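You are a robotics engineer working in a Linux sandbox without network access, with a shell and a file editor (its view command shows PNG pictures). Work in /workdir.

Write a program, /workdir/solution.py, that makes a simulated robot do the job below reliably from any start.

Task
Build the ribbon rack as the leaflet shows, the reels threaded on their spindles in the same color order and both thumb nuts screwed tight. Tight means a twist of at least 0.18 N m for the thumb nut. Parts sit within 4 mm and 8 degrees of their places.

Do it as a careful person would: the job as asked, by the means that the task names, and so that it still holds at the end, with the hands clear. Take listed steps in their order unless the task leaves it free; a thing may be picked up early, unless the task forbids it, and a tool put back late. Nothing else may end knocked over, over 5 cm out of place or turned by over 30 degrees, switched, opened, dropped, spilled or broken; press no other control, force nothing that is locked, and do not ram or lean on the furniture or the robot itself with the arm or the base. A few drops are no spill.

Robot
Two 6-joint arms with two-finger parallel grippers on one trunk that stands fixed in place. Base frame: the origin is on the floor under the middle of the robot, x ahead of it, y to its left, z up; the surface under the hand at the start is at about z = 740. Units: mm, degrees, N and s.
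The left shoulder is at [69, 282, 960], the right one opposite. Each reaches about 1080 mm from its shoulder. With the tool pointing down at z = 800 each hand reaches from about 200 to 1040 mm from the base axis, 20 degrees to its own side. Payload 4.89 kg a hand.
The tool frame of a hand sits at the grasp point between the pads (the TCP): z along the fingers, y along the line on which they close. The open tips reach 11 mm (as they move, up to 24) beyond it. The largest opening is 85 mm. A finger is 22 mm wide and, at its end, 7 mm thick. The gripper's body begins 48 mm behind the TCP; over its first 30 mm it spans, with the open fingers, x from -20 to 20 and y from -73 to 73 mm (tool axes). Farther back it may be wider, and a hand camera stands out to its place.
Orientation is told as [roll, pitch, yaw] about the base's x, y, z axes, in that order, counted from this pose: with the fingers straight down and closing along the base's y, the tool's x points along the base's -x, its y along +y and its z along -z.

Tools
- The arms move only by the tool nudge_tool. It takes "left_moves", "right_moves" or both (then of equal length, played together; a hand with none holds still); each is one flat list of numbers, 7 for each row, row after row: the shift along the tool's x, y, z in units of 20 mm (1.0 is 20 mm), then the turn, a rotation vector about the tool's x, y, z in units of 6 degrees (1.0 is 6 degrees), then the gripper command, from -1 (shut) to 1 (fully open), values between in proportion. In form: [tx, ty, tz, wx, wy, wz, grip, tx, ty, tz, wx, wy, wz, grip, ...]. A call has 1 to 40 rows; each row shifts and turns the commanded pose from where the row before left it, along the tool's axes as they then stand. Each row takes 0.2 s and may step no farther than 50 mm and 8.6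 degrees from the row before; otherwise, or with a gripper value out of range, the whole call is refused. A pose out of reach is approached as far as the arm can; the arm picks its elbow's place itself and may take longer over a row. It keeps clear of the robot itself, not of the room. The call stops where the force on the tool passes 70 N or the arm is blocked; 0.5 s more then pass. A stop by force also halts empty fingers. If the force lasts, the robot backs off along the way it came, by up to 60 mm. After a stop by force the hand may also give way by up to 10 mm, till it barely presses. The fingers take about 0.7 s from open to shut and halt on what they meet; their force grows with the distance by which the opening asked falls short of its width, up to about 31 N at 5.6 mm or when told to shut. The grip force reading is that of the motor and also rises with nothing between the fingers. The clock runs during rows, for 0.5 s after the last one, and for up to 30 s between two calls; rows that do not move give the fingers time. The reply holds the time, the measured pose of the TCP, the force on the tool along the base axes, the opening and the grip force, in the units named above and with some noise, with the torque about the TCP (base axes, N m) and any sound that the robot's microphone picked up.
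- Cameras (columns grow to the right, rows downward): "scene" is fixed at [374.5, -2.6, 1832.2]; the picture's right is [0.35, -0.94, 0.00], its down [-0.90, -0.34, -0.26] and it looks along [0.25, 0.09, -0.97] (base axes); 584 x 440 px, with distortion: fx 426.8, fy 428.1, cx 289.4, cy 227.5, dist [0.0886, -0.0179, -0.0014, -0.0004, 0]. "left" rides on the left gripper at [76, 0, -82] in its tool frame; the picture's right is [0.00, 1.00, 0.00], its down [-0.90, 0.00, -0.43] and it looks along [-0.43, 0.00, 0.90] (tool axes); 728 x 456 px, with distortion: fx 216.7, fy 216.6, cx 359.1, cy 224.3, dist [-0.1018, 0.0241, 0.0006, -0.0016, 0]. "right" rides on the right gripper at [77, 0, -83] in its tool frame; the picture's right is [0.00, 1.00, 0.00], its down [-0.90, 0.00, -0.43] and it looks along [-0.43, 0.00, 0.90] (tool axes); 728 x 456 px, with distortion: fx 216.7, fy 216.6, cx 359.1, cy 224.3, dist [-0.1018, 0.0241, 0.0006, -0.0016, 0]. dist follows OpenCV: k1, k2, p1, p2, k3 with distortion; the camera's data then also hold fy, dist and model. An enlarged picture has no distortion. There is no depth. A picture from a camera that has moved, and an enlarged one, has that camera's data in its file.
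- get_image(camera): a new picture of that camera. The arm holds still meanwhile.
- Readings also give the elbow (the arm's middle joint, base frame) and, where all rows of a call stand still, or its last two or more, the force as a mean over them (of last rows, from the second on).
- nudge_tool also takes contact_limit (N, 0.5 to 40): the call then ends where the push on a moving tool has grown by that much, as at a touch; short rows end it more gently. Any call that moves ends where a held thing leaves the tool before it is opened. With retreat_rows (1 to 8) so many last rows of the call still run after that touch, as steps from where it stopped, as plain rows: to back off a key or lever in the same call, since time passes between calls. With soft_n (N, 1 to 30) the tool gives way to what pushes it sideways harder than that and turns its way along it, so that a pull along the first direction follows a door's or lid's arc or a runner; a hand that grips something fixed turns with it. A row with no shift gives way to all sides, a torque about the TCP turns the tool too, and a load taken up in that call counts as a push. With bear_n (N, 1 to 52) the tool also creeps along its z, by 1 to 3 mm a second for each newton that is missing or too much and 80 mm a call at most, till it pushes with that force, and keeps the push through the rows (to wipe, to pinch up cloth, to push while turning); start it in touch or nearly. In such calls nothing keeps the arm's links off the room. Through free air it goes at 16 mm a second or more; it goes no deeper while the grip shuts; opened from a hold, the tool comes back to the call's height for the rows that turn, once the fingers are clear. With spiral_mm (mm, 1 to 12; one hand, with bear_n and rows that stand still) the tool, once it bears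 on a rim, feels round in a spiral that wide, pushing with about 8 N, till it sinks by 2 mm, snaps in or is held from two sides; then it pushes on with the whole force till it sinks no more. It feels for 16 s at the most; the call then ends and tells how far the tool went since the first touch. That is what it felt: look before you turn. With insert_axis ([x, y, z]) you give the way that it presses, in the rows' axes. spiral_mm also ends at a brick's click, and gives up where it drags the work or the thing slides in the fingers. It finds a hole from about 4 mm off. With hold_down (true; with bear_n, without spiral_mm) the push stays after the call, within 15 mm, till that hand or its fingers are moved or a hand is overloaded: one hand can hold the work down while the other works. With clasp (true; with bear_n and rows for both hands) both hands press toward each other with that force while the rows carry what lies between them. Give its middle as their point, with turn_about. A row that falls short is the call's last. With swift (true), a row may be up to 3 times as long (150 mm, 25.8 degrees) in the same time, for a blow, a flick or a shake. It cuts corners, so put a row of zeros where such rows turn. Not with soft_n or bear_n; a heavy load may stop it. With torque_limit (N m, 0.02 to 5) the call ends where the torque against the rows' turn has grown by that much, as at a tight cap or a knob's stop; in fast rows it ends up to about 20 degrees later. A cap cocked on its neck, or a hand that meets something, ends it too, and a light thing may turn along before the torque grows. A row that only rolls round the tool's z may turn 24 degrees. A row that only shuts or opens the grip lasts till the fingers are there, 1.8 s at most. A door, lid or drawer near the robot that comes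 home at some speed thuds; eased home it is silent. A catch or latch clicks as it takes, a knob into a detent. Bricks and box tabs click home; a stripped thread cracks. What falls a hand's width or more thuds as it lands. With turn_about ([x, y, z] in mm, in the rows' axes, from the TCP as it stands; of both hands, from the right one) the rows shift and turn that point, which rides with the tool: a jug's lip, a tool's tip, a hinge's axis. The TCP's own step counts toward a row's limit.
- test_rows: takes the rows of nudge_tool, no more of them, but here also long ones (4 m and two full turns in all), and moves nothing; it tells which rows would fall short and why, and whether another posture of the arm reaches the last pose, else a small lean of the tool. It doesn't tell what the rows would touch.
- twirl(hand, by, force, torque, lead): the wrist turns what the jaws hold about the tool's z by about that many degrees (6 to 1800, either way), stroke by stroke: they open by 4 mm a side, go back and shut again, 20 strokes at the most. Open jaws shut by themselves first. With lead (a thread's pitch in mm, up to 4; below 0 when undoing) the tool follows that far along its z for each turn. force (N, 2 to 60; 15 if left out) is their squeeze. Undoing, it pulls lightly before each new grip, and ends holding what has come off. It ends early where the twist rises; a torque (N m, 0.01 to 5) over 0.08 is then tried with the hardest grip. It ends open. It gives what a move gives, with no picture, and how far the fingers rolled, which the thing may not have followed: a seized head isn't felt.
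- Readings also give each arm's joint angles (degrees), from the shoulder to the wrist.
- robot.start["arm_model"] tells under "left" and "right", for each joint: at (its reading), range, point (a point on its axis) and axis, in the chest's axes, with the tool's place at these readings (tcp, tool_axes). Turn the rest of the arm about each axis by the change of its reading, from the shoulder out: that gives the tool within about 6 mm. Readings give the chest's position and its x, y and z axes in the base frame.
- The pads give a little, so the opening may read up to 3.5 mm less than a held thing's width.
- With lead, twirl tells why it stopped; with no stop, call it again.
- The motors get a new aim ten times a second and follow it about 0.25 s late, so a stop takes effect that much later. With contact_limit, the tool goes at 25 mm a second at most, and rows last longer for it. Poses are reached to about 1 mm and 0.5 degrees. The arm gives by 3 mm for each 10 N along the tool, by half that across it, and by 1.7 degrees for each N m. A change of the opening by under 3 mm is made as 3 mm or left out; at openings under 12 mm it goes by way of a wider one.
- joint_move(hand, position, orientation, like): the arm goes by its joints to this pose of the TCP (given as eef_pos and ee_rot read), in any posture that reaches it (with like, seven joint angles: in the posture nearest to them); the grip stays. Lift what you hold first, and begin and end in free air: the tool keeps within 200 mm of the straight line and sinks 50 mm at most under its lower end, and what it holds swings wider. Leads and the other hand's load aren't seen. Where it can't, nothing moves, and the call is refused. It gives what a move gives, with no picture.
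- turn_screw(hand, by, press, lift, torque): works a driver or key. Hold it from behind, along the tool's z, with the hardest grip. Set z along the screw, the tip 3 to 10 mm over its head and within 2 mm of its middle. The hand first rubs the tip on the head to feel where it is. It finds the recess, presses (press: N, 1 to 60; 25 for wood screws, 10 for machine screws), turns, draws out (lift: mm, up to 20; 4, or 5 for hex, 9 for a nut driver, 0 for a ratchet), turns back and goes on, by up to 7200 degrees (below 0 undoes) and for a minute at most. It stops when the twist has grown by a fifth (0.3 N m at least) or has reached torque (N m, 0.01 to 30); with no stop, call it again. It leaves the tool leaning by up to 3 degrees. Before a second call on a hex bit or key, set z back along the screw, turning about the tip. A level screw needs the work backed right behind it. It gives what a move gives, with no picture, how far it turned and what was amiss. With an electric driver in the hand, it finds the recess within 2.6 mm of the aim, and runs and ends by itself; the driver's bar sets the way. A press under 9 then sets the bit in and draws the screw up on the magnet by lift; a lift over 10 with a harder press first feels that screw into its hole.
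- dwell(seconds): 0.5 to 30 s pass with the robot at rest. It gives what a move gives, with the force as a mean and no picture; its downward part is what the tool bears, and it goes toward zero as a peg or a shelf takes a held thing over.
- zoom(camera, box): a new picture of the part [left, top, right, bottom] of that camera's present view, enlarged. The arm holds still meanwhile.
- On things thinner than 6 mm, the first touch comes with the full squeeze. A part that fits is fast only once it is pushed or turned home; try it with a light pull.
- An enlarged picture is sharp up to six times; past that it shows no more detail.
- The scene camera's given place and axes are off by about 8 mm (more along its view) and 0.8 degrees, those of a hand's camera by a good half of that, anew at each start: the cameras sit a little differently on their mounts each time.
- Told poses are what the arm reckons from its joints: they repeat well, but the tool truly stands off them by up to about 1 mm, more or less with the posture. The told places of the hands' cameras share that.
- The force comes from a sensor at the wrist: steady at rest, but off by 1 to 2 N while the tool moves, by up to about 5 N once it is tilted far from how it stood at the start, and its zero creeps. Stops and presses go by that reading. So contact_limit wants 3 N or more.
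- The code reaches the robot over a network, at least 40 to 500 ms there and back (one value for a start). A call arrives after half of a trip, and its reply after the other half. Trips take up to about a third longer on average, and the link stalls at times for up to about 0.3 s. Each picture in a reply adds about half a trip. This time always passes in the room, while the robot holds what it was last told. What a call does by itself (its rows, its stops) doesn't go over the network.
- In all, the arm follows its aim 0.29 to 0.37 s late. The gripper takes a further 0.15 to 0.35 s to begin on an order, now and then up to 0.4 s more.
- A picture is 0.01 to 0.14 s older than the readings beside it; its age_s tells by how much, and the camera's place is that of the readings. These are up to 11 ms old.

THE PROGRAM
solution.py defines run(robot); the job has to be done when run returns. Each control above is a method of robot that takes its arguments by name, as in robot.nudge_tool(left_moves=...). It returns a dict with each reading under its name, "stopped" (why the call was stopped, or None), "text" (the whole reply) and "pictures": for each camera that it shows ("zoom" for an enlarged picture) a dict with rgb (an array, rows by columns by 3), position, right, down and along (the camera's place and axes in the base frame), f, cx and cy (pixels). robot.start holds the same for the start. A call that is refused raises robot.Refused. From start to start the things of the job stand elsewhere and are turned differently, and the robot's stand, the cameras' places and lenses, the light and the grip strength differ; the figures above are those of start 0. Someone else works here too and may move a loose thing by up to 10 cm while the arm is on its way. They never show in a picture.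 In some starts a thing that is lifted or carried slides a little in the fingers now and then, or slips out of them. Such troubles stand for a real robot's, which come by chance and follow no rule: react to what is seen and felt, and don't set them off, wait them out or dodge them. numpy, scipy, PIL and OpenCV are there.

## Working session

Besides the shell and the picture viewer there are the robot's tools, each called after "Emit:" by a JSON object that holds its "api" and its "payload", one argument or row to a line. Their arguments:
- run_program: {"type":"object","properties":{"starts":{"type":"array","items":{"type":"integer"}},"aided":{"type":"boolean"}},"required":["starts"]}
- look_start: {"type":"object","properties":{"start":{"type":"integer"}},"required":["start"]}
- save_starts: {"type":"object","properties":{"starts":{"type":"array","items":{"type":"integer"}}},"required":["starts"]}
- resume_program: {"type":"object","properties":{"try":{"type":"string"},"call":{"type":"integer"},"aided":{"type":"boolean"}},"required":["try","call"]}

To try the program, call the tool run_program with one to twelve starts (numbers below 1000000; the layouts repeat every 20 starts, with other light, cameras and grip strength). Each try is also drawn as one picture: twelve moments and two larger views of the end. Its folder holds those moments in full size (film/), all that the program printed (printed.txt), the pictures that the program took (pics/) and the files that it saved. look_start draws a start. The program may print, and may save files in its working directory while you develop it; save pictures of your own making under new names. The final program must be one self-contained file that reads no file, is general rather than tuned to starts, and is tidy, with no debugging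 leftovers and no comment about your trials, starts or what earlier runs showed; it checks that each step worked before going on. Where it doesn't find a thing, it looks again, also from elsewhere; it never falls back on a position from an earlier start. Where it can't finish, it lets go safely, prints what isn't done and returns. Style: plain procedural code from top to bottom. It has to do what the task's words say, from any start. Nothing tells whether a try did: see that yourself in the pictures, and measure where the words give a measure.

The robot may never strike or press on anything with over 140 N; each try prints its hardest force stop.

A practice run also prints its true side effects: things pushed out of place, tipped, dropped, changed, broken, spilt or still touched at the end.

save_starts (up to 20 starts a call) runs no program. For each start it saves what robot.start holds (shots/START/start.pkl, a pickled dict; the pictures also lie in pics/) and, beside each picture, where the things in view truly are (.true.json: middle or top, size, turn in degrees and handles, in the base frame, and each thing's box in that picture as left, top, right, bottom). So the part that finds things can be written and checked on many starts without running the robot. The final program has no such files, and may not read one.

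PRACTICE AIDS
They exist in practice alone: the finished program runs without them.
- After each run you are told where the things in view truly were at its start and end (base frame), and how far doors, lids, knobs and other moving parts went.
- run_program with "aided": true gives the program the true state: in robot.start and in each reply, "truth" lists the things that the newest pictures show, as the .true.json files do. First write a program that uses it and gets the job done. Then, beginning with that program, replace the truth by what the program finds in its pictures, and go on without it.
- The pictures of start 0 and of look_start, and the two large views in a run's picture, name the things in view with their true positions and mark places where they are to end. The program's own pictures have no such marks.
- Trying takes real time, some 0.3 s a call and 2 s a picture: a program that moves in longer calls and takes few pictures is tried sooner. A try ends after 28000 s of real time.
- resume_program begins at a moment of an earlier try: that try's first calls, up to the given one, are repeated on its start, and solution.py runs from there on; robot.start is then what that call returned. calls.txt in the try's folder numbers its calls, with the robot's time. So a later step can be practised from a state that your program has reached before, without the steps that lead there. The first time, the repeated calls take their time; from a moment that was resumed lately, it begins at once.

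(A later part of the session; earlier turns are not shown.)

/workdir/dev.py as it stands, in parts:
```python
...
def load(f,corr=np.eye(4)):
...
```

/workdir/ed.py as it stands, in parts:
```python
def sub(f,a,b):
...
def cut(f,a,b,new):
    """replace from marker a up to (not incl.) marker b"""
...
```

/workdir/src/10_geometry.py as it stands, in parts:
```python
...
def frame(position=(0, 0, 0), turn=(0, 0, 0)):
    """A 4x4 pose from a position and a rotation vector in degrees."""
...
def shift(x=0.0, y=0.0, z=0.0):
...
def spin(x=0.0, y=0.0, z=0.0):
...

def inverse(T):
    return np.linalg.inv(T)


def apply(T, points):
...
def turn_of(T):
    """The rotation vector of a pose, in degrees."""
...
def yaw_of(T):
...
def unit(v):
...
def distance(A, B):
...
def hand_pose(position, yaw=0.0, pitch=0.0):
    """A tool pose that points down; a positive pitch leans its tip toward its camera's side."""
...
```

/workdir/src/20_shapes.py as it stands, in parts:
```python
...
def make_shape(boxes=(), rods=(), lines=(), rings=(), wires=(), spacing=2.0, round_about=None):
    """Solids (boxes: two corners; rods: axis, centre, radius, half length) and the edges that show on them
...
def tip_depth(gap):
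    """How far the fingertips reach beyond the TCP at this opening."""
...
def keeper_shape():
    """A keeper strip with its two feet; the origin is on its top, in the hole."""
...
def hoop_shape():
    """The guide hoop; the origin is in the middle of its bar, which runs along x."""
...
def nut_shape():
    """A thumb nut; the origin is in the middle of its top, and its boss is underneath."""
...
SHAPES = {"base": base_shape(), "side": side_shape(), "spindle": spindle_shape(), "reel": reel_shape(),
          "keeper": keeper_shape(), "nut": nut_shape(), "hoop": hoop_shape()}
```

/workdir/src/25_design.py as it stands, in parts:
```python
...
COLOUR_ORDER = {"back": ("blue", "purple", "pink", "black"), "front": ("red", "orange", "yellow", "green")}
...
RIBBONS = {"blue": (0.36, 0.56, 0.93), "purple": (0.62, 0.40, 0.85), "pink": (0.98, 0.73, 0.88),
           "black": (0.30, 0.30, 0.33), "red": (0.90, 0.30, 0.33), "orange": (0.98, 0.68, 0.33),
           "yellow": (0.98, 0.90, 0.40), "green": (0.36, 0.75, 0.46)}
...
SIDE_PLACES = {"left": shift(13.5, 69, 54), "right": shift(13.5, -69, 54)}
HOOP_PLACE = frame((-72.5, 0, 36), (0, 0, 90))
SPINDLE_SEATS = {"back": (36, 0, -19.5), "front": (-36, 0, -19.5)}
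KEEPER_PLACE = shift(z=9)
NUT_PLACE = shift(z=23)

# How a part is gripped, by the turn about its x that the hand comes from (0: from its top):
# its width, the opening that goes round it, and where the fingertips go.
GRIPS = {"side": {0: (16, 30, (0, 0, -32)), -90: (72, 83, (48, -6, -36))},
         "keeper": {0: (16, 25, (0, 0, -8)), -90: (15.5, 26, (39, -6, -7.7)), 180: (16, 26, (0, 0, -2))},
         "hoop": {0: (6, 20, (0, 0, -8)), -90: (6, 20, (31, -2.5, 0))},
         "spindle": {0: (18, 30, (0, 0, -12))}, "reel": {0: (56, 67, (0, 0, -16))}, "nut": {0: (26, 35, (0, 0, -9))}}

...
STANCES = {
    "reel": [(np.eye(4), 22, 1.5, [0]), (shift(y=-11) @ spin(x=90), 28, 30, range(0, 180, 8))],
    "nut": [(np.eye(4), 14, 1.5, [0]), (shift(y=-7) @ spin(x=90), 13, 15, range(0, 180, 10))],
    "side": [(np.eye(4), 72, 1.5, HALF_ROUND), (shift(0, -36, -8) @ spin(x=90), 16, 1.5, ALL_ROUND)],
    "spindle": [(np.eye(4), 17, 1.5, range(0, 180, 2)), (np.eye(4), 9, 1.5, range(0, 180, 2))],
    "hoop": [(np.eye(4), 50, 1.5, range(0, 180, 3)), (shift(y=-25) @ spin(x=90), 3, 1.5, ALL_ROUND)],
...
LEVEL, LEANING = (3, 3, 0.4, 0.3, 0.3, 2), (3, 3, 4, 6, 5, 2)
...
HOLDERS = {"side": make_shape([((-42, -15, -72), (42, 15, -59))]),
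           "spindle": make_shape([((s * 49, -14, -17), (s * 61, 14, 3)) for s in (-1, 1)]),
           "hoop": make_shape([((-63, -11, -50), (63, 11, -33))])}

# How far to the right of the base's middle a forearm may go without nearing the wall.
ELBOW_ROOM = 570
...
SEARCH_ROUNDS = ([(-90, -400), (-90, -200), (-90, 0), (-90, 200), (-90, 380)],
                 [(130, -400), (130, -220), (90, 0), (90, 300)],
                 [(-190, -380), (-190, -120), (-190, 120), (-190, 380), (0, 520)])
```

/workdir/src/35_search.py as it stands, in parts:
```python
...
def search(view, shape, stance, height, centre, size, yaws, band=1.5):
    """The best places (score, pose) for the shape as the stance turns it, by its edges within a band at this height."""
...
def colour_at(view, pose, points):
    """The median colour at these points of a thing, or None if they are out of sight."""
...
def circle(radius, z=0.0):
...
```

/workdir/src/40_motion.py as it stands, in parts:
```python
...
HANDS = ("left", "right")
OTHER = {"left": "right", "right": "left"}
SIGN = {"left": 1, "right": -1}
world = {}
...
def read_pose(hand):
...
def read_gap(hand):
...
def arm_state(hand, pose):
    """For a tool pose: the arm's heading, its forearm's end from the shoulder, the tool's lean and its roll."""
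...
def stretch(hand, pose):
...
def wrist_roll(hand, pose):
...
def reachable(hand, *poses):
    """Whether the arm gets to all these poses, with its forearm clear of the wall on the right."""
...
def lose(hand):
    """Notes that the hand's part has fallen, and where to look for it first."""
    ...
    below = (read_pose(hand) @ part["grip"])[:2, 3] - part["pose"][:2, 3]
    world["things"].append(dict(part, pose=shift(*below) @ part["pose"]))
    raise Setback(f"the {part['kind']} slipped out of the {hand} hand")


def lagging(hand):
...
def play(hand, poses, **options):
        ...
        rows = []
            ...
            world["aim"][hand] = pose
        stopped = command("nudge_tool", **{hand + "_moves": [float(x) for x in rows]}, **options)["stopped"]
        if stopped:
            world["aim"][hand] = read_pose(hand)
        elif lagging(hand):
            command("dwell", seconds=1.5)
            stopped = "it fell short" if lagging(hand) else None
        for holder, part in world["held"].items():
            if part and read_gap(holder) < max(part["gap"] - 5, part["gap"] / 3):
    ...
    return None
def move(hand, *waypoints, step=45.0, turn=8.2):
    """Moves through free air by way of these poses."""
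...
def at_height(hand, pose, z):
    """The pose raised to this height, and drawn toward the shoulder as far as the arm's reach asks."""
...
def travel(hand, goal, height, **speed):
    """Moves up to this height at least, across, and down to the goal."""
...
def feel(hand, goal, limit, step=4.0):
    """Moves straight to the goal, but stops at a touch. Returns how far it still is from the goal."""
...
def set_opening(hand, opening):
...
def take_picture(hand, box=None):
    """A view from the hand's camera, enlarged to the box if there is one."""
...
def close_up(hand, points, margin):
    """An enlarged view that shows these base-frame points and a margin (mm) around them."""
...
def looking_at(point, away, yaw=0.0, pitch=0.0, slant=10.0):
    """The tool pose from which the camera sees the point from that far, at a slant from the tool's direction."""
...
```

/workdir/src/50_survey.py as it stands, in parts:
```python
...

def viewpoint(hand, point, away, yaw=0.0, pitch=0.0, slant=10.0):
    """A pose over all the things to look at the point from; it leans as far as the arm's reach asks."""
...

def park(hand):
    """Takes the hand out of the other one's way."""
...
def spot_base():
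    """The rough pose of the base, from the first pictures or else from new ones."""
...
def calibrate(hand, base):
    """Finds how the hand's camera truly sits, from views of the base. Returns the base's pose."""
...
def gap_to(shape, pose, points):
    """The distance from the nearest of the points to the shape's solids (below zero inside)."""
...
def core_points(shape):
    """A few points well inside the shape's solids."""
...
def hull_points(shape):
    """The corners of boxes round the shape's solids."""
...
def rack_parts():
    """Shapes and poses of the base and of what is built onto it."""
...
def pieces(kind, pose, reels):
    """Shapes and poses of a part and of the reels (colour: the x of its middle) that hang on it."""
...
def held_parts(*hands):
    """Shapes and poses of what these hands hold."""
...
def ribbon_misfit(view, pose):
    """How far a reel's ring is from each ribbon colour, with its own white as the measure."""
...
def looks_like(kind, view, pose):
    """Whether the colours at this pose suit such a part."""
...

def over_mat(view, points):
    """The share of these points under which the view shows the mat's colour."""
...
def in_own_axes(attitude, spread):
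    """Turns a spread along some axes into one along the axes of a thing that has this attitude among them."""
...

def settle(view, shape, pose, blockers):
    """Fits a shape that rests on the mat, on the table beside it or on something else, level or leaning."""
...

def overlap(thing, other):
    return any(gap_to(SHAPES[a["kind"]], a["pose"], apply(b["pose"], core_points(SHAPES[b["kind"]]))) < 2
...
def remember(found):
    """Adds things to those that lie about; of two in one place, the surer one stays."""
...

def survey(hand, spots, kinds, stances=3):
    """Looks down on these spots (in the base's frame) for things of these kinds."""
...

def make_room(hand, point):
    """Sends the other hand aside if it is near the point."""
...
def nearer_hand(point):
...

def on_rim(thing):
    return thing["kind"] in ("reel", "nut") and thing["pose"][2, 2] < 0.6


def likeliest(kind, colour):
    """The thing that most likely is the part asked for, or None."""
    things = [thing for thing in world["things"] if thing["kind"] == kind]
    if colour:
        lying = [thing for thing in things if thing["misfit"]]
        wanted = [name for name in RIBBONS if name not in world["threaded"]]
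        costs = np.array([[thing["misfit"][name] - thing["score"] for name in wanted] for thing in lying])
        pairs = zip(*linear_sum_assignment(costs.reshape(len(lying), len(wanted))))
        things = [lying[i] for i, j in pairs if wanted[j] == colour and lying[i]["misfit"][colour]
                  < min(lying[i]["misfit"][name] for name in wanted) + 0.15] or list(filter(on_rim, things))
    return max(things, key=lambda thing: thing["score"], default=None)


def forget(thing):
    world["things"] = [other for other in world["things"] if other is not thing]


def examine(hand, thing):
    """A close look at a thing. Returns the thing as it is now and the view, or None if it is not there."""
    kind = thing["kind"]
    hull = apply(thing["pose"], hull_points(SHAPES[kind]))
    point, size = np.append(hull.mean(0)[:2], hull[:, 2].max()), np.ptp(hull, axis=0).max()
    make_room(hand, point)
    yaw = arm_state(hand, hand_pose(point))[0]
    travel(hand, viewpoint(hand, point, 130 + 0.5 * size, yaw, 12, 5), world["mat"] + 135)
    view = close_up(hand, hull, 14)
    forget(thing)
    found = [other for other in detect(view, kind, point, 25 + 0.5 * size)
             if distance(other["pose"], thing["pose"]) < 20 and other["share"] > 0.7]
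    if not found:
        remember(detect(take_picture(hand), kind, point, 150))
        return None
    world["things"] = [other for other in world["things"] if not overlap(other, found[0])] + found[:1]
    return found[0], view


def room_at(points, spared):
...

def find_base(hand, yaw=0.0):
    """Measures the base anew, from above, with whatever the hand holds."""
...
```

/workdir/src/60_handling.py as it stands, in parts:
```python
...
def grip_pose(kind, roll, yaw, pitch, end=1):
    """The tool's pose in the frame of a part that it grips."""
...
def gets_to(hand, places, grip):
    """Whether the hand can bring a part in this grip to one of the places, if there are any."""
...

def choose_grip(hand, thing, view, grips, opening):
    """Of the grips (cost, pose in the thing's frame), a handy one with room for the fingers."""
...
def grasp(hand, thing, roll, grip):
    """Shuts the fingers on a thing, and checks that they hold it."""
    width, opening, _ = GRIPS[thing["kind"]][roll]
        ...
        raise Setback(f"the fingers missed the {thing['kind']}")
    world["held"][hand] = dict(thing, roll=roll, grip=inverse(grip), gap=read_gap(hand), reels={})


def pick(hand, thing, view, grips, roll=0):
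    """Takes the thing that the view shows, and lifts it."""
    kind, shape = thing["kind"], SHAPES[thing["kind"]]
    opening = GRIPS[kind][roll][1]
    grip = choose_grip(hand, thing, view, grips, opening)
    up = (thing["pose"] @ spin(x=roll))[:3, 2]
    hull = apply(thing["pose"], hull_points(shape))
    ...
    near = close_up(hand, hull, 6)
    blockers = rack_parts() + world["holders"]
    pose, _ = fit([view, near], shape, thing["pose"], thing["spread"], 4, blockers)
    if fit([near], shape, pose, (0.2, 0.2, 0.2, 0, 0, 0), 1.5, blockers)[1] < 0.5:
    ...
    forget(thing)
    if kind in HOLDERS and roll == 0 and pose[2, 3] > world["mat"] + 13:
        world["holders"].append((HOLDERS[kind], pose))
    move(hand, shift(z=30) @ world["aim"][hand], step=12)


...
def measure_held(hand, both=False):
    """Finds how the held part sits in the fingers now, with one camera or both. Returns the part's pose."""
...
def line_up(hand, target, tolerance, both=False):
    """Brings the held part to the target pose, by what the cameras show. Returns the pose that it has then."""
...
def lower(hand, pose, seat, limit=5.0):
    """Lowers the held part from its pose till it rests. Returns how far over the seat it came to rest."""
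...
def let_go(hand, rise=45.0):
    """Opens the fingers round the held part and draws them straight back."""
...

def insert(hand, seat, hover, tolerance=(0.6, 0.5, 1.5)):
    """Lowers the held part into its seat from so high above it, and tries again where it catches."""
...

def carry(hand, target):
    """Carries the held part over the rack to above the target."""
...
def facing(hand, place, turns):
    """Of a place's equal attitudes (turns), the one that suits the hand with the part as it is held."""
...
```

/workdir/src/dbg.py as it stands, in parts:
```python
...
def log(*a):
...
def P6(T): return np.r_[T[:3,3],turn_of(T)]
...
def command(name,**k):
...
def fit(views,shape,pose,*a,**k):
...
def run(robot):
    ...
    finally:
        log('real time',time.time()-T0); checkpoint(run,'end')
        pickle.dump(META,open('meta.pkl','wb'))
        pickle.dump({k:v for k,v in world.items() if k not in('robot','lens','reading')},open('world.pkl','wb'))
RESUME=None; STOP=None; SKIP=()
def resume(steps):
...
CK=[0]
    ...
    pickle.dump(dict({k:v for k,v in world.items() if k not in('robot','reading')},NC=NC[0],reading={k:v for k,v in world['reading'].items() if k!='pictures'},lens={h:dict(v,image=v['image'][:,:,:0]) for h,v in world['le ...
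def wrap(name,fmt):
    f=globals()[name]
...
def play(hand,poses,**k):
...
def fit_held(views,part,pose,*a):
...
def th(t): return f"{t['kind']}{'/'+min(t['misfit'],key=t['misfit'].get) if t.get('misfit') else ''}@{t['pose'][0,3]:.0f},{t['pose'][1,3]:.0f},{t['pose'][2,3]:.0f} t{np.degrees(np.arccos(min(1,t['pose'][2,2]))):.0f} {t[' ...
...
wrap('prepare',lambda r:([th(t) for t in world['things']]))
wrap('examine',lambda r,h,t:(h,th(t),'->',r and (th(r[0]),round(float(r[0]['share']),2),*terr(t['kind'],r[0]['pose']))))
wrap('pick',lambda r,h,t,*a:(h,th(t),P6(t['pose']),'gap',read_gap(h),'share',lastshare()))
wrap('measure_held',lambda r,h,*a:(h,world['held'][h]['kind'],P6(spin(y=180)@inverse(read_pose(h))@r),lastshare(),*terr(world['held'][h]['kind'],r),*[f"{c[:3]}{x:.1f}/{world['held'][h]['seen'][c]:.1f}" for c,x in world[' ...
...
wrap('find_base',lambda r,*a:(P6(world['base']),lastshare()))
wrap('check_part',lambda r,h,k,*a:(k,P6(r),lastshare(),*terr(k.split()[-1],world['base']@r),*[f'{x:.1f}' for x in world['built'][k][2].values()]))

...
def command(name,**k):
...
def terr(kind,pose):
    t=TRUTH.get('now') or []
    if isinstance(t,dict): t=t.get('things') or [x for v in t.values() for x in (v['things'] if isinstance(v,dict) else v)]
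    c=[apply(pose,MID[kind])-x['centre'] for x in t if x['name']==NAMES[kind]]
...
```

```bash
cd /workdir && cp -r src v/src_bak1 && python3 - <<'E'
from ed import *
sub('10_geometry.py','def inverse(T):','''def about(point, turn):
    """A turn about this point."""
    return frame(point, turn) @ frame(-np.asarray(point))


def inverse(T):''')
sub('20_shapes.py','''"keeper": keeper_shape(), "nut": nut_shape(), "hoop": hoop_shape()}''','''"keeper": keeper_shape(), "nut": nut_shape(), "hoop": hoop_shape(),
          "stud": make_shape(rods=[(2, (0, 0, 13.5), 2.9, 4)], rings=[(2, (0, 0, 18), 2.5)], spacing=0.7, round_about=2)}''')
# ---- design
sub('25_design.py','180: (16, 26, (0, 0, -2))}','180: (16, 26, (26, 0, -1.5))}')
sub('25_design.py','''         "spindle": {0: (18, 30, (0, 0, -12))}, "reel": {0: (56, 67, (0, 0, -16))}, "nut": {0: (26, 35, (0, 0, -9))}}''',
'''         "nut": {0: (26, 35, (0, 0, -9)), 180: (26, 35, (0, 0, -1.5))},
         "spindle": {0: (18, 30, (0, 0, -12))}, "reel": {0: (56, 67, (0, 0, -16))}}''')
sub('25_design.py','''"nut": [(np.eye(4), 14, 1.5, [0]), (shift(y=-7)''','''"nut": [(np.eye(4), 14, 1.5, [0]), (shift(z=-9.4) @ spin(x=180), 9.4, 1.5, [0]),
            (shift(y=-7)''')
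# ---- motion
sub('40_motion.py','''        stopped = command("nudge_tool", **{hand + "_moves": [float(x) for x in rows]}, **options)["stopped"]
        if stopped:
            world["aim"][hand] = read_pose(hand)
        elif lagging(hand):
            command("dwell", seconds=1.5)
            stopped = "it fell short" if lagging(hand) else None
''','''        reply = command("nudge_tool", **{hand + "_moves": [float(x) for x in rows]}, **options)
        stopped = reply["stopped"]
        if not stopped and lagging(hand):
            force = np.linalg.norm(command("dwell", seconds=1.5)[hand + "_ft_force"])
            if lagging(hand) and (force > 8 or "out of reach" in reply["text"]):
                return "it fell short"
            stopped = "it fell short" if lagging(hand) else None
        if stopped or "bear_n" in options:
            world["aim"][hand] = read_pose(hand)
''')
sub('40_motion.py','''    world["things"].append(dict(part, pose=shift(*below) @ part["pose"]))
''','''    world["things"].append(dict(part, pose=shift(*below) @ part["pose"], views=[], score=1.0))
''')
# ---- survey
cut('50_survey.py','def viewpoint','def park','''def leanings(hand, point):
    """Ever larger turns about the point, that bring a hand over it toward its shoulder or off the wall."""
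    outward = unit((point - world["shoulder"][hand]) * [1, 1, 0])
    return [about(point, lean * np.cross(way, (0, 0, 1))) for lean in range(0, 56, 4)
            for way in (outward, (0, -1, 0), unit(outward - (0, 1, 0)))]


def viewpoint(hand, point, away, yaw=0.0, pitch=0.0, slant=10.0, tilt=(0, 0, 0)):
    """A pose over all the things to look at the point from; it leans as far as the arm's reach asks."""
    for leaning in leanings(hand, point):
        for more in range(0, 200, 10):
            pose = leaning @ about(point, tilt) @ looking_at(point, away + more, yaw, pitch, slant)
            if pose[2, 3] > world["mat"] + 130:
                if reachable(hand, pose):
                    return pose
                break
    raise Setback(f"the {hand} hand cannot look at {np.round(point)}")


''')
cut('50_survey.py','def settle','def overlap','''def settle(views, shape, pose, blockers):
    """Fits a shape that rests on the mat, on the table beside it or on something else, level or leaning."""
    hull = apply(pose, hull_points(shape)) - pose[:3, 3]
    on_mat = over_mat(views[0], pose[:3, 3] + hull + 9 * unit(hull * [1, 1, 0])) > 0.8
    sight = unit(pose[:3, 3] - views[0]["pose"][:3, 3])
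    trials = [(0, LEVEL, 0)] + [(8, LEVEL, 0.02), (4, LEANING, 0.07)] * (not on_mat)
    best = (0, None, 0, None)
    for sink, spread, doubt in trials + [(-3, LEANING, 0.1), (-12, LEANING, 0.1)]:
        if best[0] < (0.88 if sink > 0 or len(views) > 1 else 0.7) - doubt:
            spread = in_own_axes(spin(z=-yaw_of(pose)) @ pose, spread)
            fitted, share = fit(views, shape, frame(sight * sink / -sight[2]) @ pose, spread, 4, blockers)
            best = max(best, (share - doubt, fitted, share, spread), key=lambda trial: trial[0])
    return best[1:]


def candidates(view, kind, stance, floor, centre, size):
    """The likeliest places (score, pose) of such a part in this stance on a floor, within the square."""
    attitude, height, band, yaws = stance
    shape, rack = SHAPES[kind], rack_parts()
    count = 1 if band < 2 else int(np.ceil(size / 60))
    steps = (2 * np.arange(count) + 1 - count) * size / count
    hits = [hit for x in steps for y in steps for hit in search(
        view, shape, attitude, floor + height, centre[:2] + (x, y), size / count + 30 * (count > 1), yaws, band)]
    hits = [(score, pose) for score, pose in sorted(hits, key=lambda hit: -hit[0])
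            if score > 0.4 and looks_like(kind, view, pose)
            and all(gap_to(*part, apply(pose, core_points(shape))) > -2 for part in rack)
            and (floor == world["mat"] or gap_to(*rack[0], pose[None, :3, 3] * [1, 1, 0] + (0, 0, floor)) < 10)]
    return [hit for hit in hits if hit[0] > 0.6 * hits[0][0]][:8 if kind == "reel" and band < 2 else 4]


def detect(views, kind, centre, size, as_delivered=False):
    """The things of this kind that the views show within the square around the centre, the surest first."""
    view, base, found = views[0], world["base"][:3, 3], []
    areas = [(world["mat"], centre, size)]
    if not as_delivered and np.abs(centre[:2] - base[:2]).max() < size + 80:
        areas.append((base[2], centre, size) if size < 130 else (base[2], base, 130))
    for stance in STANCES[kind][:1 if as_delivered else None]:
        for score, pose in (hit for area in areas for hit in candidates(view, kind, stance, *area)):
            pose, share, spread = settle(views, SHAPES[kind], pose, rack_parts())
            if share > 0.5:
                slant = np.hypot(*unit(pose[:3, 3] - view["pose"][:3, 3])[:2])
                found.append({"kind": kind, "pose": pose, "spread": spread, "share": share, "reels": {},
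                              "score": (score + 3 * share) / 4 - 0.1 * slant, "views": views[:2 * len(views) - 2],
                              "misfit": ribbon_misfit(view, pose) if kind == "reel" and pose[2, 2] > 0.6 else None})
    return sorted(found, key=lambda thing: -thing["score"])


''')
cut('50_survey.py','def survey','def make_room','''def survey(hand, spots, kinds, as_delivered=False):
    """Looks down on these spots (from the base's middle) for things of these kinds."""
    for spot in spots:
        point = world["base"][:3, 3] + (*spot, -22)
        make_room(hand, point)
        travel(hand, viewpoint(hand, point, 320, 0, 10), world["mat"] + 150)
        view = take_picture(hand)
        remember([thing for kind in kinds for thing in detect([view], kind, point + (-30, 0, 0), 250, as_delivered)])


''')
cut('50_survey.py','def on_rim','def find_base','''def on_rim(thing):
    return thing["kind"] in ("reel", "nut") and abs(thing["pose"][2, 2]) < 0.6


def middle_of(thing):
    return apply(thing["pose"], hull_points(SHAPES[thing["kind"]]).mean(0))


def likeliest(things, colour):
    """Of things of one kind, the one that most likely is the part asked for, or None."""
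    if colour:
        lying = [thing for thing in things if thing["misfit"]]
        wanted = [name for name in RIBBONS if name not in world["threaded"]]
        costs = np.array([[thing["misfit"][name] - thing["score"] for name in wanted] for thing in lying])
        pairs = zip(*linear_sum_assignment(costs.reshape(len(lying), len(wanted))))
        matched = [lying[i] for i, j in pairs if wanted[j] == colour]
        sure = [thing for thing in matched if thing["misfit"][colour] < min(thing["misfit"].values()) + 0.12]
        things = sure or [thing for thing in things if not thing["misfit"]] + [
            thing for thing in matched if not thing["views"]]
    return max(things, key=lambda thing: thing["score"] - 0.1 * on_rim(thing), default=None)


def forget(thing):
    world["things"] = [other for other in world["things"] if other is not thing]


def examine(hand, thing):
    """A close look at a thing, from above and from across it. Returns it as it is, or None if it is not there."""
    kind, along = thing["kind"], thing["pose"][:3, 0]
    hull = apply(thing["pose"], hull_points(SHAPES[kind]))
    point, size = hull.mean(0), np.ptp(hull, axis=0).max()
    heading = arm_state(hand, hand_pose(point))[0]
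    inward = np.sign(np.cross(along, (0, 0, 1)) @ (np.array([0, 0.5 * world["shoulder"][hand][1], 0]) - point))
    forget(thing)
    make_room(hand, point)
    views = []
    for tilt in (28 * inward * along, (0, 0, 0)):
        travel(hand, viewpoint(hand, point, 140 + 0.5 * size, heading, 8, 5, tilt), world["mat"] + 135)
        views.insert(0, close_up(hand, hull, 18))
    found = [other for other in detect(views, kind, point, 25 + 0.5 * size) if other["share"] > 0.72]
    found = [other for other in found if np.linalg.norm((middle_of(other) - point)[:2]) < 22][:1]
    if not found or on_rim(found[0]) and abs(found[0]["pose"][:3, 0] @ along) < 0.7:
        remember(found or detect([take_picture(hand)], kind, point, 150))
        return None
    world["things"] = [other for other in world["things"] if not overlap(other, found[0])] + found
    return found[0]


def room_at(points, spared):
    """The distance from these points to the nearest thing but the spared one."""
    parts = [(SHAPES[thing["kind"]], thing["pose"]) for thing in world["things"]
             if thing is not spared and thing["score"] > 0.65] + world["holders"] + rack_parts()
    return min([gap_to(*part, points) for part in parts if np.linalg.norm(part[1][:3, 3] - points[0]) < 300], default=99)


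def tip_over(hand, thing):
    """Lays a reel or a nut that stands on its rim down, toward the side with room, and its top up if it can."""
    radius, middle = hull_points(SHAPES[thing["kind"]])[:, 0].max(), middle_of(thing)
    down = -unit(thing["pose"][:3, 2] * [1, 1, 0])
    way = max((down, -down), key=lambda way: min(room_at(middle + np.outer([1.5 * radius, -25], way), thing), 20)
              + (5 * way @ down if thing["kind"] == "nut" else -0.1 * abs(middle[0] + 30 * way[0] - world["base"][0, 3])))
    tip = middle + (0, 0, 0.6 * radius)
    poses = [leaning @ hand_pose(tip + (0, 0, tip_depth(0)), yaw_of(thing["pose"]) + yaw)
             for leaning in leanings(hand, tip) for yaw in (0, 180)]
    pose = next((pose for pose in poses if wrist_roll(hand, pose) < 100 and reachable(hand, shift(z=40) @ pose)), None)
    if pose is None:
        raise Setback(f"the {thing['kind']} is out of the {hand} hand's reach")
    before = frame(-(0.3 * radius + 15) * way) @ pose
    world["opening"][hand] = 0
    travel(hand, shift(z=25) @ before, world["mat"] + 135)
    if not feel(hand, before, 5):
        feel(hand, frame(0.4 * radius * way) @ pose, 8)
    move(hand, shift(z=40) @ world["aim"][hand], step=20)
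    world["opening"][hand] = 85
    thing.update(pose=frame(middle + 1.4 * radius * way - (0, 0, 5)), views=[])


def locate(kind, colour=None, choose_hand=nearer_hand):
    """Finds a part that lies ready to be gripped, and looks at it closely. Returns the hand that looked and it."""
    spots = [spot for spots in SEARCH_ROUNDS for spot in spots]
    tried = np.zeros((0, 3))
    while len(tried) < 30:
        things = [thing for thing in world["things"] if thing["kind"] == kind
                  and np.sum(np.linalg.norm(tried - middle_of(thing), axis=1) < 20) < 3]
        thing = likeliest(things, colour)
        if thing and (thing["score"] > 0.72 or len(spots) % 5 == 0):
            tried = np.vstack([tried, middle_of(thing)])
            hand = choose_hand(middle_of(thing))
            thing = examine(hand, thing)
            if thing and on_rim(thing):
                tip_over(hand, thing)
            elif thing and (not colour or thing is likeliest([t for t in world["things"] if t["kind"] == kind], colour)):
                return hand, thing
        elif spots:
            spot = spots.pop(0)
            survey("right" if world["held"]["left"] else nearer_hand(world["base"][:3, 3] + (*spot, 0)), [spot], [kind])
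        else:
            break
    raise Setback(f"no {colour + ' ' if colour else ''}{kind} was found")


''')
sub('25_design.py','[(130, -400), (130, -220), (90, 0), (90, 300)]','[(130, -400), (130, -220), (90, 0), (90, 200), (90, 380)]')
# ---- handling
sub('60_handling.py','def choose_grip(hand, thing, view, grips, opening):','def choose_grip(hand, thing, grips, opening):')
sub('60_handling.py','over_mat(view, points','over_mat(thing["views"][0], points')
sub('60_handling.py','gap=read_gap(hand), reels={})','gap=read_gap(hand), setbacks=0)')
sub('60_handling.py','''def pick(hand, thing, view, grips, roll=0):
    """Takes the thing that the view shows, and lifts it."""''','''def pick(hand, thing, grips, roll=0):
    """Takes a thing that has been examined, and lifts it."""''')
sub('60_handling.py','''    grip = choose_grip(hand, thing, view, grips, opening)
''','''    thing["score"] -= 0.1
    grip = choose_grip(hand, thing, grips, opening)
''')
sub('60_handling.py','''    blockers = rack_parts() + world["holders"]
    pose, _ = fit([view, near], shape''','''    blockers = rack_parts() + world["holders"] + pieces(kind, thing["pose"], thing["reels"])[1:]
    pose, _ = fit(thing["views"] + [near], shape''')
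sub('60_handling.py','''    if kind in HOLDERS and roll == 0 and pose[2, 3] > world["mat"] + 13:
''','''    if kind in HOLDERS and roll == 0 and pose[2, 3] > world["mat"] + 13 and distance(pose, world["base"]) > 130:
''')
sub('60_handling.py','''    move(hand, shift(z=30) @ world["aim"][hand], step=12)
''','''    move(hand, shift(z=30) @ world["aim"][hand], step=12)
''')
sub('60_handling.py','''    world["held"][hand] = dict(thing, roll=roll, grip=inverse(grip), gap=read_gap(hand), setbacks=0)
''','''    if not SHAPES[thing["kind"]]["free"][5]:
        grip = spin(z=-yaw_of(grip @ spin(y=180))) @ grip
    world["held"][hand] = dict(thing, roll=roll, grip=inverse(grip), gap=read_gap(hand), setbacks=0)
''')
sub('60_handling.py','''"""Shuts the fingers on a thing, and checks that they hold it."""''','''"""Shuts the fingers on a thing and checks that they hold it; a round thing gets its x along the pads."""''')
cut('60_handling.py','def insert','def carry','''def insert(hand, seat, hover, tolerance=(0.7, 0.6, 1.5)):
    """Lowers the held part into its seat from so high above it, and tries a little aside where it catches."""
    for x, y in ((0, 0), (0, 0), (1.2, 0), (-1.2, 0), (0, 1.2), (0, -1.2)):
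        pose = line_up(hand, shift(x, y, hover) @ seat, tolerance)
        high = lower(hand, pose, seat)
        if high < 4:
            return
        move(hand, shift(z=hover - high + 2) @ world["aim"][hand], step=10)
    raise Setback(f"the {world['held'][hand]['kind']} does not go home")


''')
open('/workdir/src/60_handling.py','a').write('''

def gauge(hand):
    """Measures the held part with both cameras, the other hand's looking at its flank."""
    other = OTHER[hand]
    pose = facing(hand, frame(world["base"][:3, 3] + (-120, 0, 135)), EITHER_WAY)
    carry(hand, pose)
    travel(other, viewpoint(other, pose[:3, 3], 290, 0, 8, 8, (-50 * SIGN[other], 0, 0)), world["mat"] + 200, step=30)
    measure_held(hand, both=True)
    park(other)


def put_down(hand):
    """Lays the held part on a free spot of the mat."""
    part = world["held"][hand]
    spots = [world["base"][:3, 3] + (x, SIGN[hand] * y, -22) for x in range(-130, 40, 20) for y in range(190, 380, 20)]
    spot = max(spots, key=lambda spot: min(room_at(spot[None] + (0, 0, 10), None), 95))
    rest = facing(hand, frame(spot), [turn @ spin(x=-part["roll"]) for turn in ANY_WAY])
    hull = np.vstack([apply(pose, hull_points(shape)) for shape, pose in pieces(part["kind"], rest, part["reels"])])
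    rest = shift(z=world["mat"] - hull[:, 2].min()) @ rest
    carry(hand, shift(z=25) @ rest)
    lower(hand, shift(z=25) @ rest, shift(z=-6) @ rest)
    let_go(hand)
    world["things"].append(dict(part, pose=rest, views=[], score=1.0))
''')
sub('25_design.py','# How a part is gripped','''# The turns after which a long part and a round one look the same.
EITHER_WAY = [np.eye(4), spin(z=180)]
ANY_WAY = [spin(z=yaw) for yaw in range(0, 360, 15)]

# How a part is gripped''')
E
cat > src/70_steps.py <<'E'


# ---------------------------------------------------------------- the leaflet's steps

def ways_of(kind):
    return ANY_WAY if kind == "nut" else EITHER_WAY


def grips_for(hand, kind, roll, places, yaws):
    """Grips (cost, pose) on a part that let the hand bring it to its place, the upright ones at the least cost."""
    pitches = (0,) if kind == "nut" and not roll else (0, -8, 8, -16, 16, -24, 24)
    grips = [(abs(pitch) / 3, grip_pose(kind, roll, yaw, pitch, end))
             for yaw in yaws for pitch in pitches for end in ((1, -1) if roll else (1,))]
    return [(cost, grip) for cost, grip in grips if roll or gets_to(hand, places, grip)]


def hand_over(giver, places):
    """Passes a part that is held by its flank or its underside to the other hand, which grips it by its top."""
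    taker, part = OTHER[giver], world["held"][giver]
    kind, options = part["kind"], []
    yaws = (90, 270) if kind == "nut" else (0, 180)
    grips = grips_for(taker, kind, 0, places, yaws) or grips_for(taker, kind, 0, [], yaws)
    for yaw in range(0, 360, 15):
        pose = frame(world["base"][:3, 3] + (-120, 0, 185), (0, 0, yaw)) @ spin(x=-part["roll"] / 2)
        for cost, grip in grips:
            tools = {giver: pose @ inverse(part["grip"]), taker: pose @ grip}
            if all(reachable(hand, tool) and SIGN[hand] * tool[1, 2] < -0.45 for hand, tool in tools.items()):
                cost += sum(wrist_roll(hand, tool) / 60 + 4 * SIGN[hand] * tool[1, 2] - 3 * min(tool[2, 0], 0)
                            for hand, tool in tools.items())
                options.append((cost, pose, grip))
    if not options:
        raise Setback(f"the {kind} cannot be passed to the {taker} hand")
    _, pose, grip = min(options, key=lambda option: option[0])
    carry(giver, pose)
    world["opening"][taker] = GRIPS[kind][0][1] + 8
    travel(taker, pose @ grip @ shift(z=-85), world["mat"] + 200, step=30)
    goal = line_up(giver, pose, 4, both=True) @ grip
    world["way out"][taker] = goal @ shift(z=-75)
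    move(taker, goal @ shift(z=-60), step=15)
    if feel(taker, goal, 6) > 3:
        raise Setback(f"the {taker} hand does not get round the {kind}")
    grasp(taker, part, 0, grip)
    del world["way out"][taker]
    let_go(giver, 90)
    park(giver)
    return taker


def handiest(point, place):
    """The hand that has to stretch least to bring a thing from the point to the place."""
    return min(HANDS, key=lambda hand: max(stretch(hand, hand_pose(spot + (0, 0, 60))) for spot in (point, place[:3, 3])))


def fetch(kind, place):
    """Has a hand hold such a part by its top, in a way that lets it reach the place. Returns the hand."""
    places = [world["base"] @ place @ turn for turn in ways_of(kind)]
    hand = next((hand for hand in HANDS if world["held"][hand]), None)
    if not hand:
        hand, thing = locate(kind, None, lambda point: handiest(point, places[0]))
        if thing["pose"][2, 1] < -0.7:
            thing["pose"] = thing["pose"] @ spin(z=180)
        roll = max(GRIPS[kind], key=lambda roll: (thing["pose"] @ spin(x=roll))[2, 2])
        yaws = range(0, 360, 15) if kind == "nut" else (0, 180)
        pick(hand, thing, grips_for(hand, kind, roll, places, yaws) or grips_for(hand, kind, roll, [], yaws), roll)
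    if world["held"][hand]["roll"]:
        return hand_over(hand, places)
    if kind == "hoop" or world["held"][hand]["setbacks"]:
        gauge(hand)
    return hand


def sight_part(hand, kind, place, spread, reels, blockers):
    """Looks from two sides at a part that should be at this place in the rack. Returns it as a thing."""
    pose = world["base"] @ place
    part = {"kind": kind, "reels": reels, "views": [], "spread": np.array(spread)}
    hull = np.vstack([apply(where, hull_points(shape)) for shape, where in pieces(kind, pose, reels)])
    outward = np.sign(place[1, 3]) if abs(place[1, 3]) > 20 else 0
    for pitch, across in ((5, 50 * outward), (-20, -25 * outward)):
        point = pose[:3, 3] + across * world["base"][:3, 1]
        look = viewpoint(hand, point, 175, yaw_of(world["base"]), pitch, 0 if world["held"][hand] else 8)
        travel(hand, look, world["mat"] + 145, step=30)
        part["views"].append(close_up(hand, hull, 8))
    fits = [fit_held(part["views"], part, pose, loose * part["spread"], 3 * loose, blockers + held_parts(hand))
            for loose in (1, 2.5)]
    share, pose, reels, _ = fits[int(fits[1][0] > fits[0][0] + 0.08)]
    return dict(part, pose=pose, reels=reels, score=share, misfit=None)


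def remeasure(hand, side, kind):
    """The pose in the base's frame that a side has now, as the side itself or its stud shows it."""
    _, place, _ = world["built"][f"{side} side"]
    blockers = [(shape, pose) for shape, pose in rack_parts() if shape is not SHAPES["side"]]
    part = sight_part(hand, kind, place, (1, 0.6, 0.2, 0.5, 0.1, 0.4), {}, blockers)
    return inverse(world["base"]) @ part["pose"] if part["score"] > 0.55 else place


def sign_off(hand, name, kind, place, reels):
    """Checks that a part just put in sits in its place, and notes it as built; if not, takes it up again."""
    part = sight_part(hand, kind, place, (1.2, 0.8, 1.5, 1.5, 1.2, 0.7), reels, rack_parts())
    seen = inverse(world["base"]) @ part["pose"]
    if part["score"] < 0.55:
        world["things"].append(dict(part, views=[], score=1.0))
        raise Setback(f"the {name} is not seen in its place")
    if distance(seen, place) > 3.2 or np.linalg.norm(turn_of(inverse(place) @ seen)) > 6:
        pick(hand, part, grips_for(hand, kind, 0, [], (0, 180)))
        raise Setback(f"the {name} does not sit in its place")
    world["built"][name] = (kind, frame((*seen[:2, 3], place[2, 3]), turn_of(place)), part["reels"])


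def fit_bar(name, kind, place, hover):
    """Puts a side, a keeper strip or the hoop in its place."""
    hand = fetch(kind, place)
    find_base(hand)
    if kind == "keeper":
        place = remeasure(hand, name.split()[0], "side") @ KEEPER_PLACE
    seat = facing(hand, world["base"] @ place, EITHER_WAY)
    carry(hand, shift(z=hover + 12) @ seat)
    insert(hand, seat, hover)
    let_go(hand, 60)
    sign_off(hand, name, kind, place, {})


def fit_side(side):
    fit_bar(f"{side} side", "side", SIDE_PLACES[side], 22)


def fit_keeper(side):
    fit_bar(f"{side} keeper", "keeper", SIDE_PLACES[side] @ KEEPER_PLACE, 23)


def fit_hoop():
    fit_bar("hoop", "hoop", HOOP_PLACE, 22)


def push_reel_on(goals, outer):
    """Pushes the reel in the right hand over the spindle's tip, along it and, if it is the outer one, home."""
    try:
        if feel("right", goals[0], 6, 2) or feel("right", goals[1], 7, 4) > 1.5:
            raise Setback("the reel does not go onto the spindle")
        if outer and feel("right", goals[2], 4, 1.3) > 5.5:
            raise Setback("the reel does not go home")
    except Setback:
        if world["held"]["right"]:
            raise


def thread_reel(colour, end, outer):
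    """Threads a reel onto this end (1 or -1) of the spindle in the left hand."""
    spindle = world["held"]["left"]
    if not world["held"]["right"]:
        _, thing = locate("reel", colour, lambda point: "right")
        pick("right", thing, [((15 - pitch) / 8, grip_pose("reel", 0, yaw, pitch))
                              for yaw in range(0, 360, 15) for pitch in (15, 7, 0, -10)])
    reel = world["held"]["right"]
    pitch = np.degrees(np.arcsin(-inverse(reel["grip"])[0, 2]))
    station = frame(world["base"][:3, 3] + (-110, 50, 173 - 4 * pitch), (0, 0, 60))
    level = station @ spin(z=0 if end < 0 else 180)
    outward = spin(y=-90)
    lookout = station @ outward @ shift(50 - 1.5 * pitch, -85, 155) @ inverse(reel["grip"])
    travel("right", lookout, world["mat"] + 130, step=35)
    axis = line_up("left", level, 3, both=True) @ inverse(level) @ station @ outward
    move("right", axis @ shift(z=125) @ inverse(reel["grip"]), step=20)
    now = measure_held("right")
    bias = world["aim"]["right"] @ reel["grip"] @ inverse(now)
    clear, near, *goals = [bias @ axis @ shift(z=z) @ inverse(reel["grip"])
                           for z in (125, 113, 95, 63 if outer else 43, 55)]
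    world["way out"]["right"] = clear
    move("right", near, step=10)
    push_reel_on(goals, outer)
    world["held"]["right"] = None
    spindle["reels"] = {name: x if x * end < 0 else end * 25 for name, x in spindle["reels"].items()}
    spindle["reels"][colour] = end * (47 if outer else 32)
    world["threaded"].append(colour)
    set_opening("right", 72)
    move("right", clear, lookout, step=25)
    del world["way out"]["right"]
    measure_held("left", both=True)
    move("right", hand_pose(lookout[:3, 3] + (0, -60, 0)))
    if spindle["seen"][colour] < 0.6:
        del spindle["reels"][colour]
        world["threaded"].remove(colour)
        raise Setback(f"the {colour} reel did not stay on the spindle")


def fit_spindle(row):
    """Takes a spindle by its collar in the left hand, threads its four reels and lays it in the sides' slots."""
    left_outer, left_inner, right_inner, right_outer = COLOUR_ORDER[row]
    if not world["held"]["left"]:
        _, thing = locate("spindle", None, lambda point: "left")
        pick("left", thing, [(0, grip_pose("spindle", 0, yaw, 0)) for yaw in (0, 180)])
        carry("left", frame(world["base"][:3, 3] + (-110, 250, 113)))
    for colour, end, outer in ((left_inner, 1, False), (left_outer, 1, True),
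                               (right_inner, -1, False), (right_outer, -1, True)):
        if colour not in world["threaded"]:
            thread_reel(colour, end, outer)
    find_base("left", 90)
    spindle = world["held"]["left"]
    left, right = (apply(world["base"] @ world["built"][f"{side} side"][1], SPINDLE_SEATS[row]) for side in HANDS)
    place = frame((left + right) / 2, (0, 0, np.degrees(np.arctan2(*(left - right)[1::-1]))))
    seat = next((place @ spin(x=lean) for lean in range(0, -40, -4)
                 if gets_to("left", [shift(z=12) @ place @ spin(x=lean)], inverse(spindle["grip"]))), place)
    carry("left", shift(z=62) @ seat)
    insert("left", seat, 54, (0.7, 0.9, 2.5))
    let_go("left", 70)
    sign_off("left", f"{row} spindle", "spindle", inverse(world["base"]) @ place, spindle["reels"])


def start_nut(side):
    """Sets a thumb nut on the side's stud and turns it, back and then on, till its thread has taken."""
    hand = fetch("nut", SIDE_PLACES[side] @ NUT_PLACE)
    find_base(hand)
    place = frame((remeasure(hand, side, "stud") @ NUT_PLACE)[:3, 3])
    seat = facing(hand, world["base"] @ place, ANY_WAY)
    carry(hand, shift(z=26) @ seat)
    pose = line_up(hand, shift(z=15) @ seat, (0.5, 0.5, 1.5))
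    high = lower(hand, pose, shift(z=8) @ seat, 3)
    if not -2.4 < high < 3:
        raise Setback("the nut does not rest on the stud")
    roll = arm_state(hand, world["aim"][hand])[3]
    yaws = [*np.arange(8, 135 - roll, 8), *np.arange(135 - roll, -135 - roll, -8)]
    if play(hand, [about(pose[:3, 3], (0, 0, yaw)) @ world["aim"][hand] for yaw in yaws], bear_n=3):
        raise Setback("the nut does not turn on the stud")
    world["held"][hand] = None
    set_opening(hand, 35)
    world["started"][side] = (hand, place)


def fit_nut(side):
    """Screws a thumb nut down on the side's keeper strip, till the wrist feels it tight."""
    if side not in world["started"]:
        start_nut(side)
    hand, place = world["started"][side]
    grip = grip_pose("nut", 0, 0, 0)
    if distance(world["aim"][hand], world["base"] @ place @ grip) > 15:
        seat = frame((world["base"] @ place)[:3, 3], (0, 0, arm_state(hand, world["base"] @ place @ grip)[0]))
        world["opening"][hand] = 38
        travel(hand, shift(z=25) @ seat @ grip, world["mat"] + 145)
        feel(hand, shift(z=3) @ seat @ grip, 6)
    for _ in range(5):
        x, y, _ = world["aim"][hand][:3, 3]
        move(hand, hand_pose((x, y, (world["base"] @ place @ grip)[2, 3] + 3), yaw_of(world["aim"][hand] @ spin(y=180))))
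        report = command("twirl", hand=hand, by=1800, torque=TIGHTENING, lead=1.0)["text"]
        world["aim"][hand], world["opening"][hand] = read_pose(hand), max(read_gap(hand), 38)
        if "stopped" in report:
            break
    move(hand, shift(z=45) @ world["aim"][hand], step=15)
    nut = sight_part(hand, "nut", shift(z=2) @ place, (1.5, 1.5, 3, 1.5, 1.5, 0), {}, rack_parts())
    seen = inverse(world["base"]) @ nut["pose"]
    if nut["score"] < 0.6 or "nothing" in report:
        del world["started"][side]
        raise Setback(f"the {side} nut did not stay on the stud")
    world["started"][side] = (hand, shift(*(seen - place)[:2, 3]) @ place)
    if seen[2, 3] > place[2, 3] + 2.5 or "torque asked for" not in report:
        raise Setback(f"the {side} nut is not tight")
    world["built"][f"{side} nut"] = ("nut", place, {})


def prepare():
    """Finds the base, calibrates both cameras on it and surveys the table."""
    base = spot_base()
    world["fence"] = base[1, 3] - ELBOW_ROOM
    for hand in ("right", "left"):
        park(OTHER[hand])
        world["base"] = base = calibrate(hand, base)
        world["mat"] = base[2, 3] - 22
        colour = colour_at(take_picture(hand), base, np.vstack([circle(150, -22), circle(135, -22)]))
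        world["mat colour"][hand] = np.log(colour + 5)
        spots = [spot for spot in SEARCH_ROUNDS[0] if (spot[1] > 0) == (hand == "left")]
        survey(hand, spots[::-1] if hand == "right" else spots, STANCES, as_delivered=True)
E
cat > src/90_run.py <<'E'


# ---------------------------------------------------------------- the job

def back_off():
    """Takes both hands up, clear of the things."""
    for hand in ("right", "left"):
        if not world["held"][hand]:
            set_opening(hand, max(world["opening"][hand], 30))
        if hand in world["way out"]:
            move(hand, world["way out"].pop(hand), step=10)
        if world["aim"][hand][2, 3] < world["mat"] + 130:
            move(hand, at_height(hand, world["aim"][hand], world["mat"] + 135), step=15)


def persist(step, *arguments):
    """Does a step, and again after each setback while there is headway. Returns the last setback if it fails."""
    failures = []
    while True:
        try:
            if failures:
                back_off()
            for hand, part in world["held"].items():
                if part and part["setbacks"] == 2 and part["kind"] != "spindle":
                    put_down(hand)
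            return step(*arguments)
        except Setback as setback:
            for part in filter(None, world["held"].values()):
                part["setbacks"] += 1
            failures.append(len(world["threaded"]))
            if failures.count(failures[-1]) > PATIENCE:
                return setback


def clear_away():
    """Lays down what the hands still hold, and takes them away from the rack."""
    for hand in ("right", "left"):
        if world["held"][hand]:
            put_down(hand)
        park(hand)


def run(robot):
    begin(robot)
    world.update({"mat": 748.0, "mat colour": {}, "things": [], "holders": [], "built": {}, "threaded": [],
                  "started": {}, "held": {hand: None for hand in HANDS}, "way out": {}})
    steps = [("finding the kit", prepare),
             ("the right side", fit_side, "right"), ("the left side", fit_side, "left"),
             ("the back spindle", fit_spindle, "back"), ("the front spindle", fit_spindle, "front"),
             ("the right keeper strip", fit_keeper, "right"), ("the left keeper strip", fit_keeper, "left"),
             ("the right thumb nut", fit_nut, "right"), ("the left thumb nut", fit_nut, "left"),
             ("the guide hoop", fit_hoop)]
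    for done, (_, *step) in enumerate(steps):
        setback = persist(*step)
        if setback:
            print(f"Stopped, as {setback}. Not done: {', '.join(name for name, *_ in steps[done:])}.")
            persist(back_off)
            break
    else:
        print("The ribbon rack is built.")
    persist(clear_away)
E
python3 - <<'E'
from ed import *
sub('25_design.py','# How far to the right','''# The twist (N m) to which the thumb nuts are screwed down, and how many setbacks in a row end the job.
TIGHTENING = 0.25
PATIENCE = 7

# How far to the right''')
cut('dbg.py','RESUME=None; STOP','def wrap','''RESUME=None; STOP=None; SKIP=(); CK=[-1]
_begin=begin
def begin(robot):
    if RESUME: world['robot']=robot
    else: _begin(robot)
def slim(x):
    if isinstance(x,dict): return {k:(v[:,:,:0] if k=='image' else slim(v)) for k,v in x.items() if k not in('robot','pictures')}
    if isinstance(x,list): return [slim(v) for v in x]
    return x
def checkpoint(name):
    w=slim(world); w['NC']=NC[0]; w['things']=[dict(t,views=[]) for t in w['things']]
    pickle.dump(w,open(f'ck{name}.pkl','wb'))
_persist=persist
def persist(step,*a):
    CK[0]+=1; k=CK[0]
    if step.__name__ in('back_off','clear_away'): return _persist(step,*a)
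    if RESUME and k==0:
        w=pickle.load(open(f'/workdir/{RESUME[0]}/ck{RESUME[1]}.pkl','rb')); NC[0]=w.pop('NC'); world.update(w)
        for t in world['things']: t.setdefault('views',[]); t.setdefault('reels',{})
    if (RESUME and k<RESUME[1]) or k in SKIP or (STOP and k>=STOP): return None
    log('=== step',k,step.__name__,a); checkpoint(k)
    return _persist(step,*a)
_Setback=Setback
class Setback(_Setback):
    def __init__(s,m): log('SETBACK',m); super().__init__(m)
''')
sub('dbg.py',"checkpoint(run,'end')","checkpoint('end')")
sub('dbg.py',"""{k:v for k,v in world.items() if k not in('robot','lens','reading')},open('world""","slim(world),open('world")
cut('dbg.py',"wrap('examine'","wrap('pick'","""wrap('examine',lambda r,h,t:(h,th(t),'->',r and (th(r),round(float(r['share']),2),*terr(t['kind'],r['pose']))))
wrap('survey',lambda r,h,s,k,*a:(h,s,[th(t) for t in world['things'] if t['kind'] in k] if len(k)==1 else ''))
wrap('tip_over',lambda r,h,t:(h,)); wrap('hand_over',lambda r,*a:(r,)); wrap('put_down',lambda r,h:(h,))
""")
cut('dbg.py',"wrap('check_part'","\nTRUTH=","""wrap('sight_part',lambda r,h,k,pl,*a:(k,P6(inverse(pl)@inverse(world['base'])@r['pose']),round(float(r['score']),2),*terr(k,r['pose']),*[f'{x:.1f}' for x in r['reels'].values()]))
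""")
sub('dbg.py',"    t=TRUTH.get('now') or []","    t=TRUTH.get('now') or []\n    if kind=='stud': return ()")
E
./build.sh "RESUME=('runs/014_start3',3);SKIP=(3,4);HOOP_PLACE=frame((-72.5,0,34),(0,0,90))"
```

```text
(no output)
```

Emit:
{"api": "resume_program", "payload": {
  "try": "014_start3",
  "call": 89,
  "aided": true
}}

```text
start 3: the program ran to its end; ended at 178 s after 1 calls; force stops 0; side effects: none; picture: runs/022_start3/film.png
truly, at the start (base frame, mm): rack base middle [785.0, -100.0, 759.0], turned -90.0 degrees; slotted side middle [825.0, 55.0, 793.0], turned -90.0 degrees; keeper strip middle [563.0, 238.0, 748.0], turned 8.0 degrees; slotted side middle [825.0, 115.0, 793.0], turned -90.0 degrees; keeper strip middle [720.0, 94.0, 756.0], turned -154.0 degrees; spindle middle [815.0, 236.0, 765.0], turned 90.0 degrees; ribbon reel middle [973.0, -362.0, 751.0], turned -146.0 degrees; ribbon reel middle [616.0, -70.0, 759.0], turned -24.0 degrees; ribbon reel middle [749.0, -371.0, 759.0], turned 31.0 degrees; ribbon reel middle [871.0, -251.0, 759.0], turned 104.0 degrees; spindle middle [815.0, 286.0, 765.0], turned 90.0 degrees; ribbon reel middle [574.0, -407.0, 757.0], turned -71.0 degrees; ribbon reel middle [670.0, -523.0, 759.0], turned 122.0 degrees; ribbon reel middle [746.0, -244.0, 759.0], turned 12.0 degrees; ribbon reel middle [799.0, -539.0, 757.0], turned 101.0 degrees; guide hoop middle [635.0, 85.0, 774.0], turned -90.0 degrees
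truly, at the end (base frame, mm): rack base middle [785.0, -100.0, 759.0], turned -90.0 degrees; slotted side middle [798.0, -169.0, 797.0], turned -90.0 degrees; keeper strip middle [563.0, 238.0, 748.0], turned 8.0 degrees; slotted side middle [798.0, -31.0, 797.0], turned -90.0 degrees; keeper strip middle [720.0, 94.0, 756.0], turned -154.0 degrees; spindle middle [815.0, 236.0, 765.0], turned 90.0 degrees; ribbon reel middle [973.0, -362.0, 751.0], turned -146.0 degrees; ribbon reel middle [616.0, -70.0, 759.0], turned -24.0 degrees; ribbon reel middle [749.0, -371.0, 759.0], turned 31.0 degrees; ribbon reel middle [871.0, -251.0, 759.0], turned 104.0 degrees; spindle middle [815.0, 286.0, 765.0], turned 90.0 degrees; ribbon reel middle [574.0, -407.0, 757.0], turned -71.0 degrees; ribbon reel middle [670.0, -523.0, 759.0], turned 122.0 degrees; ribbon reel middle [746.0, -244.0, 759.0], turned 12.0 degrees; ribbon reel middle [799.0, -539.0, 757.0], turned 101.0 degrees; guide hoop middle [635.0, 85.0, 774.0], turned -90.0 degrees
^^^^^^^^^^^^^^^^^^^^^^^^^
  File "solution.py", line 708, in viewpoint
    if reachable(hand, pose):
       ~~~~~~~~~^^^^^^^^^^^^
  File "solution.py", line 548, in reachable
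    return all(230 < np.linalg.norm(forearm) < 808 and abs(roll) < 160
               and world["shoulder"][hand][1] + forearm[1] > world["fence"]
               for _, forearm, _, roll in (arm_state(hand, pose) for pose in poses))
  File "solution.py", line 549, in <genexpr>
    and world["shoulder"][hand][1] + forearm[1] > world["fence"]
                                                  ~~~~~^^^^^^^^^
KeyError: 'fence'
```

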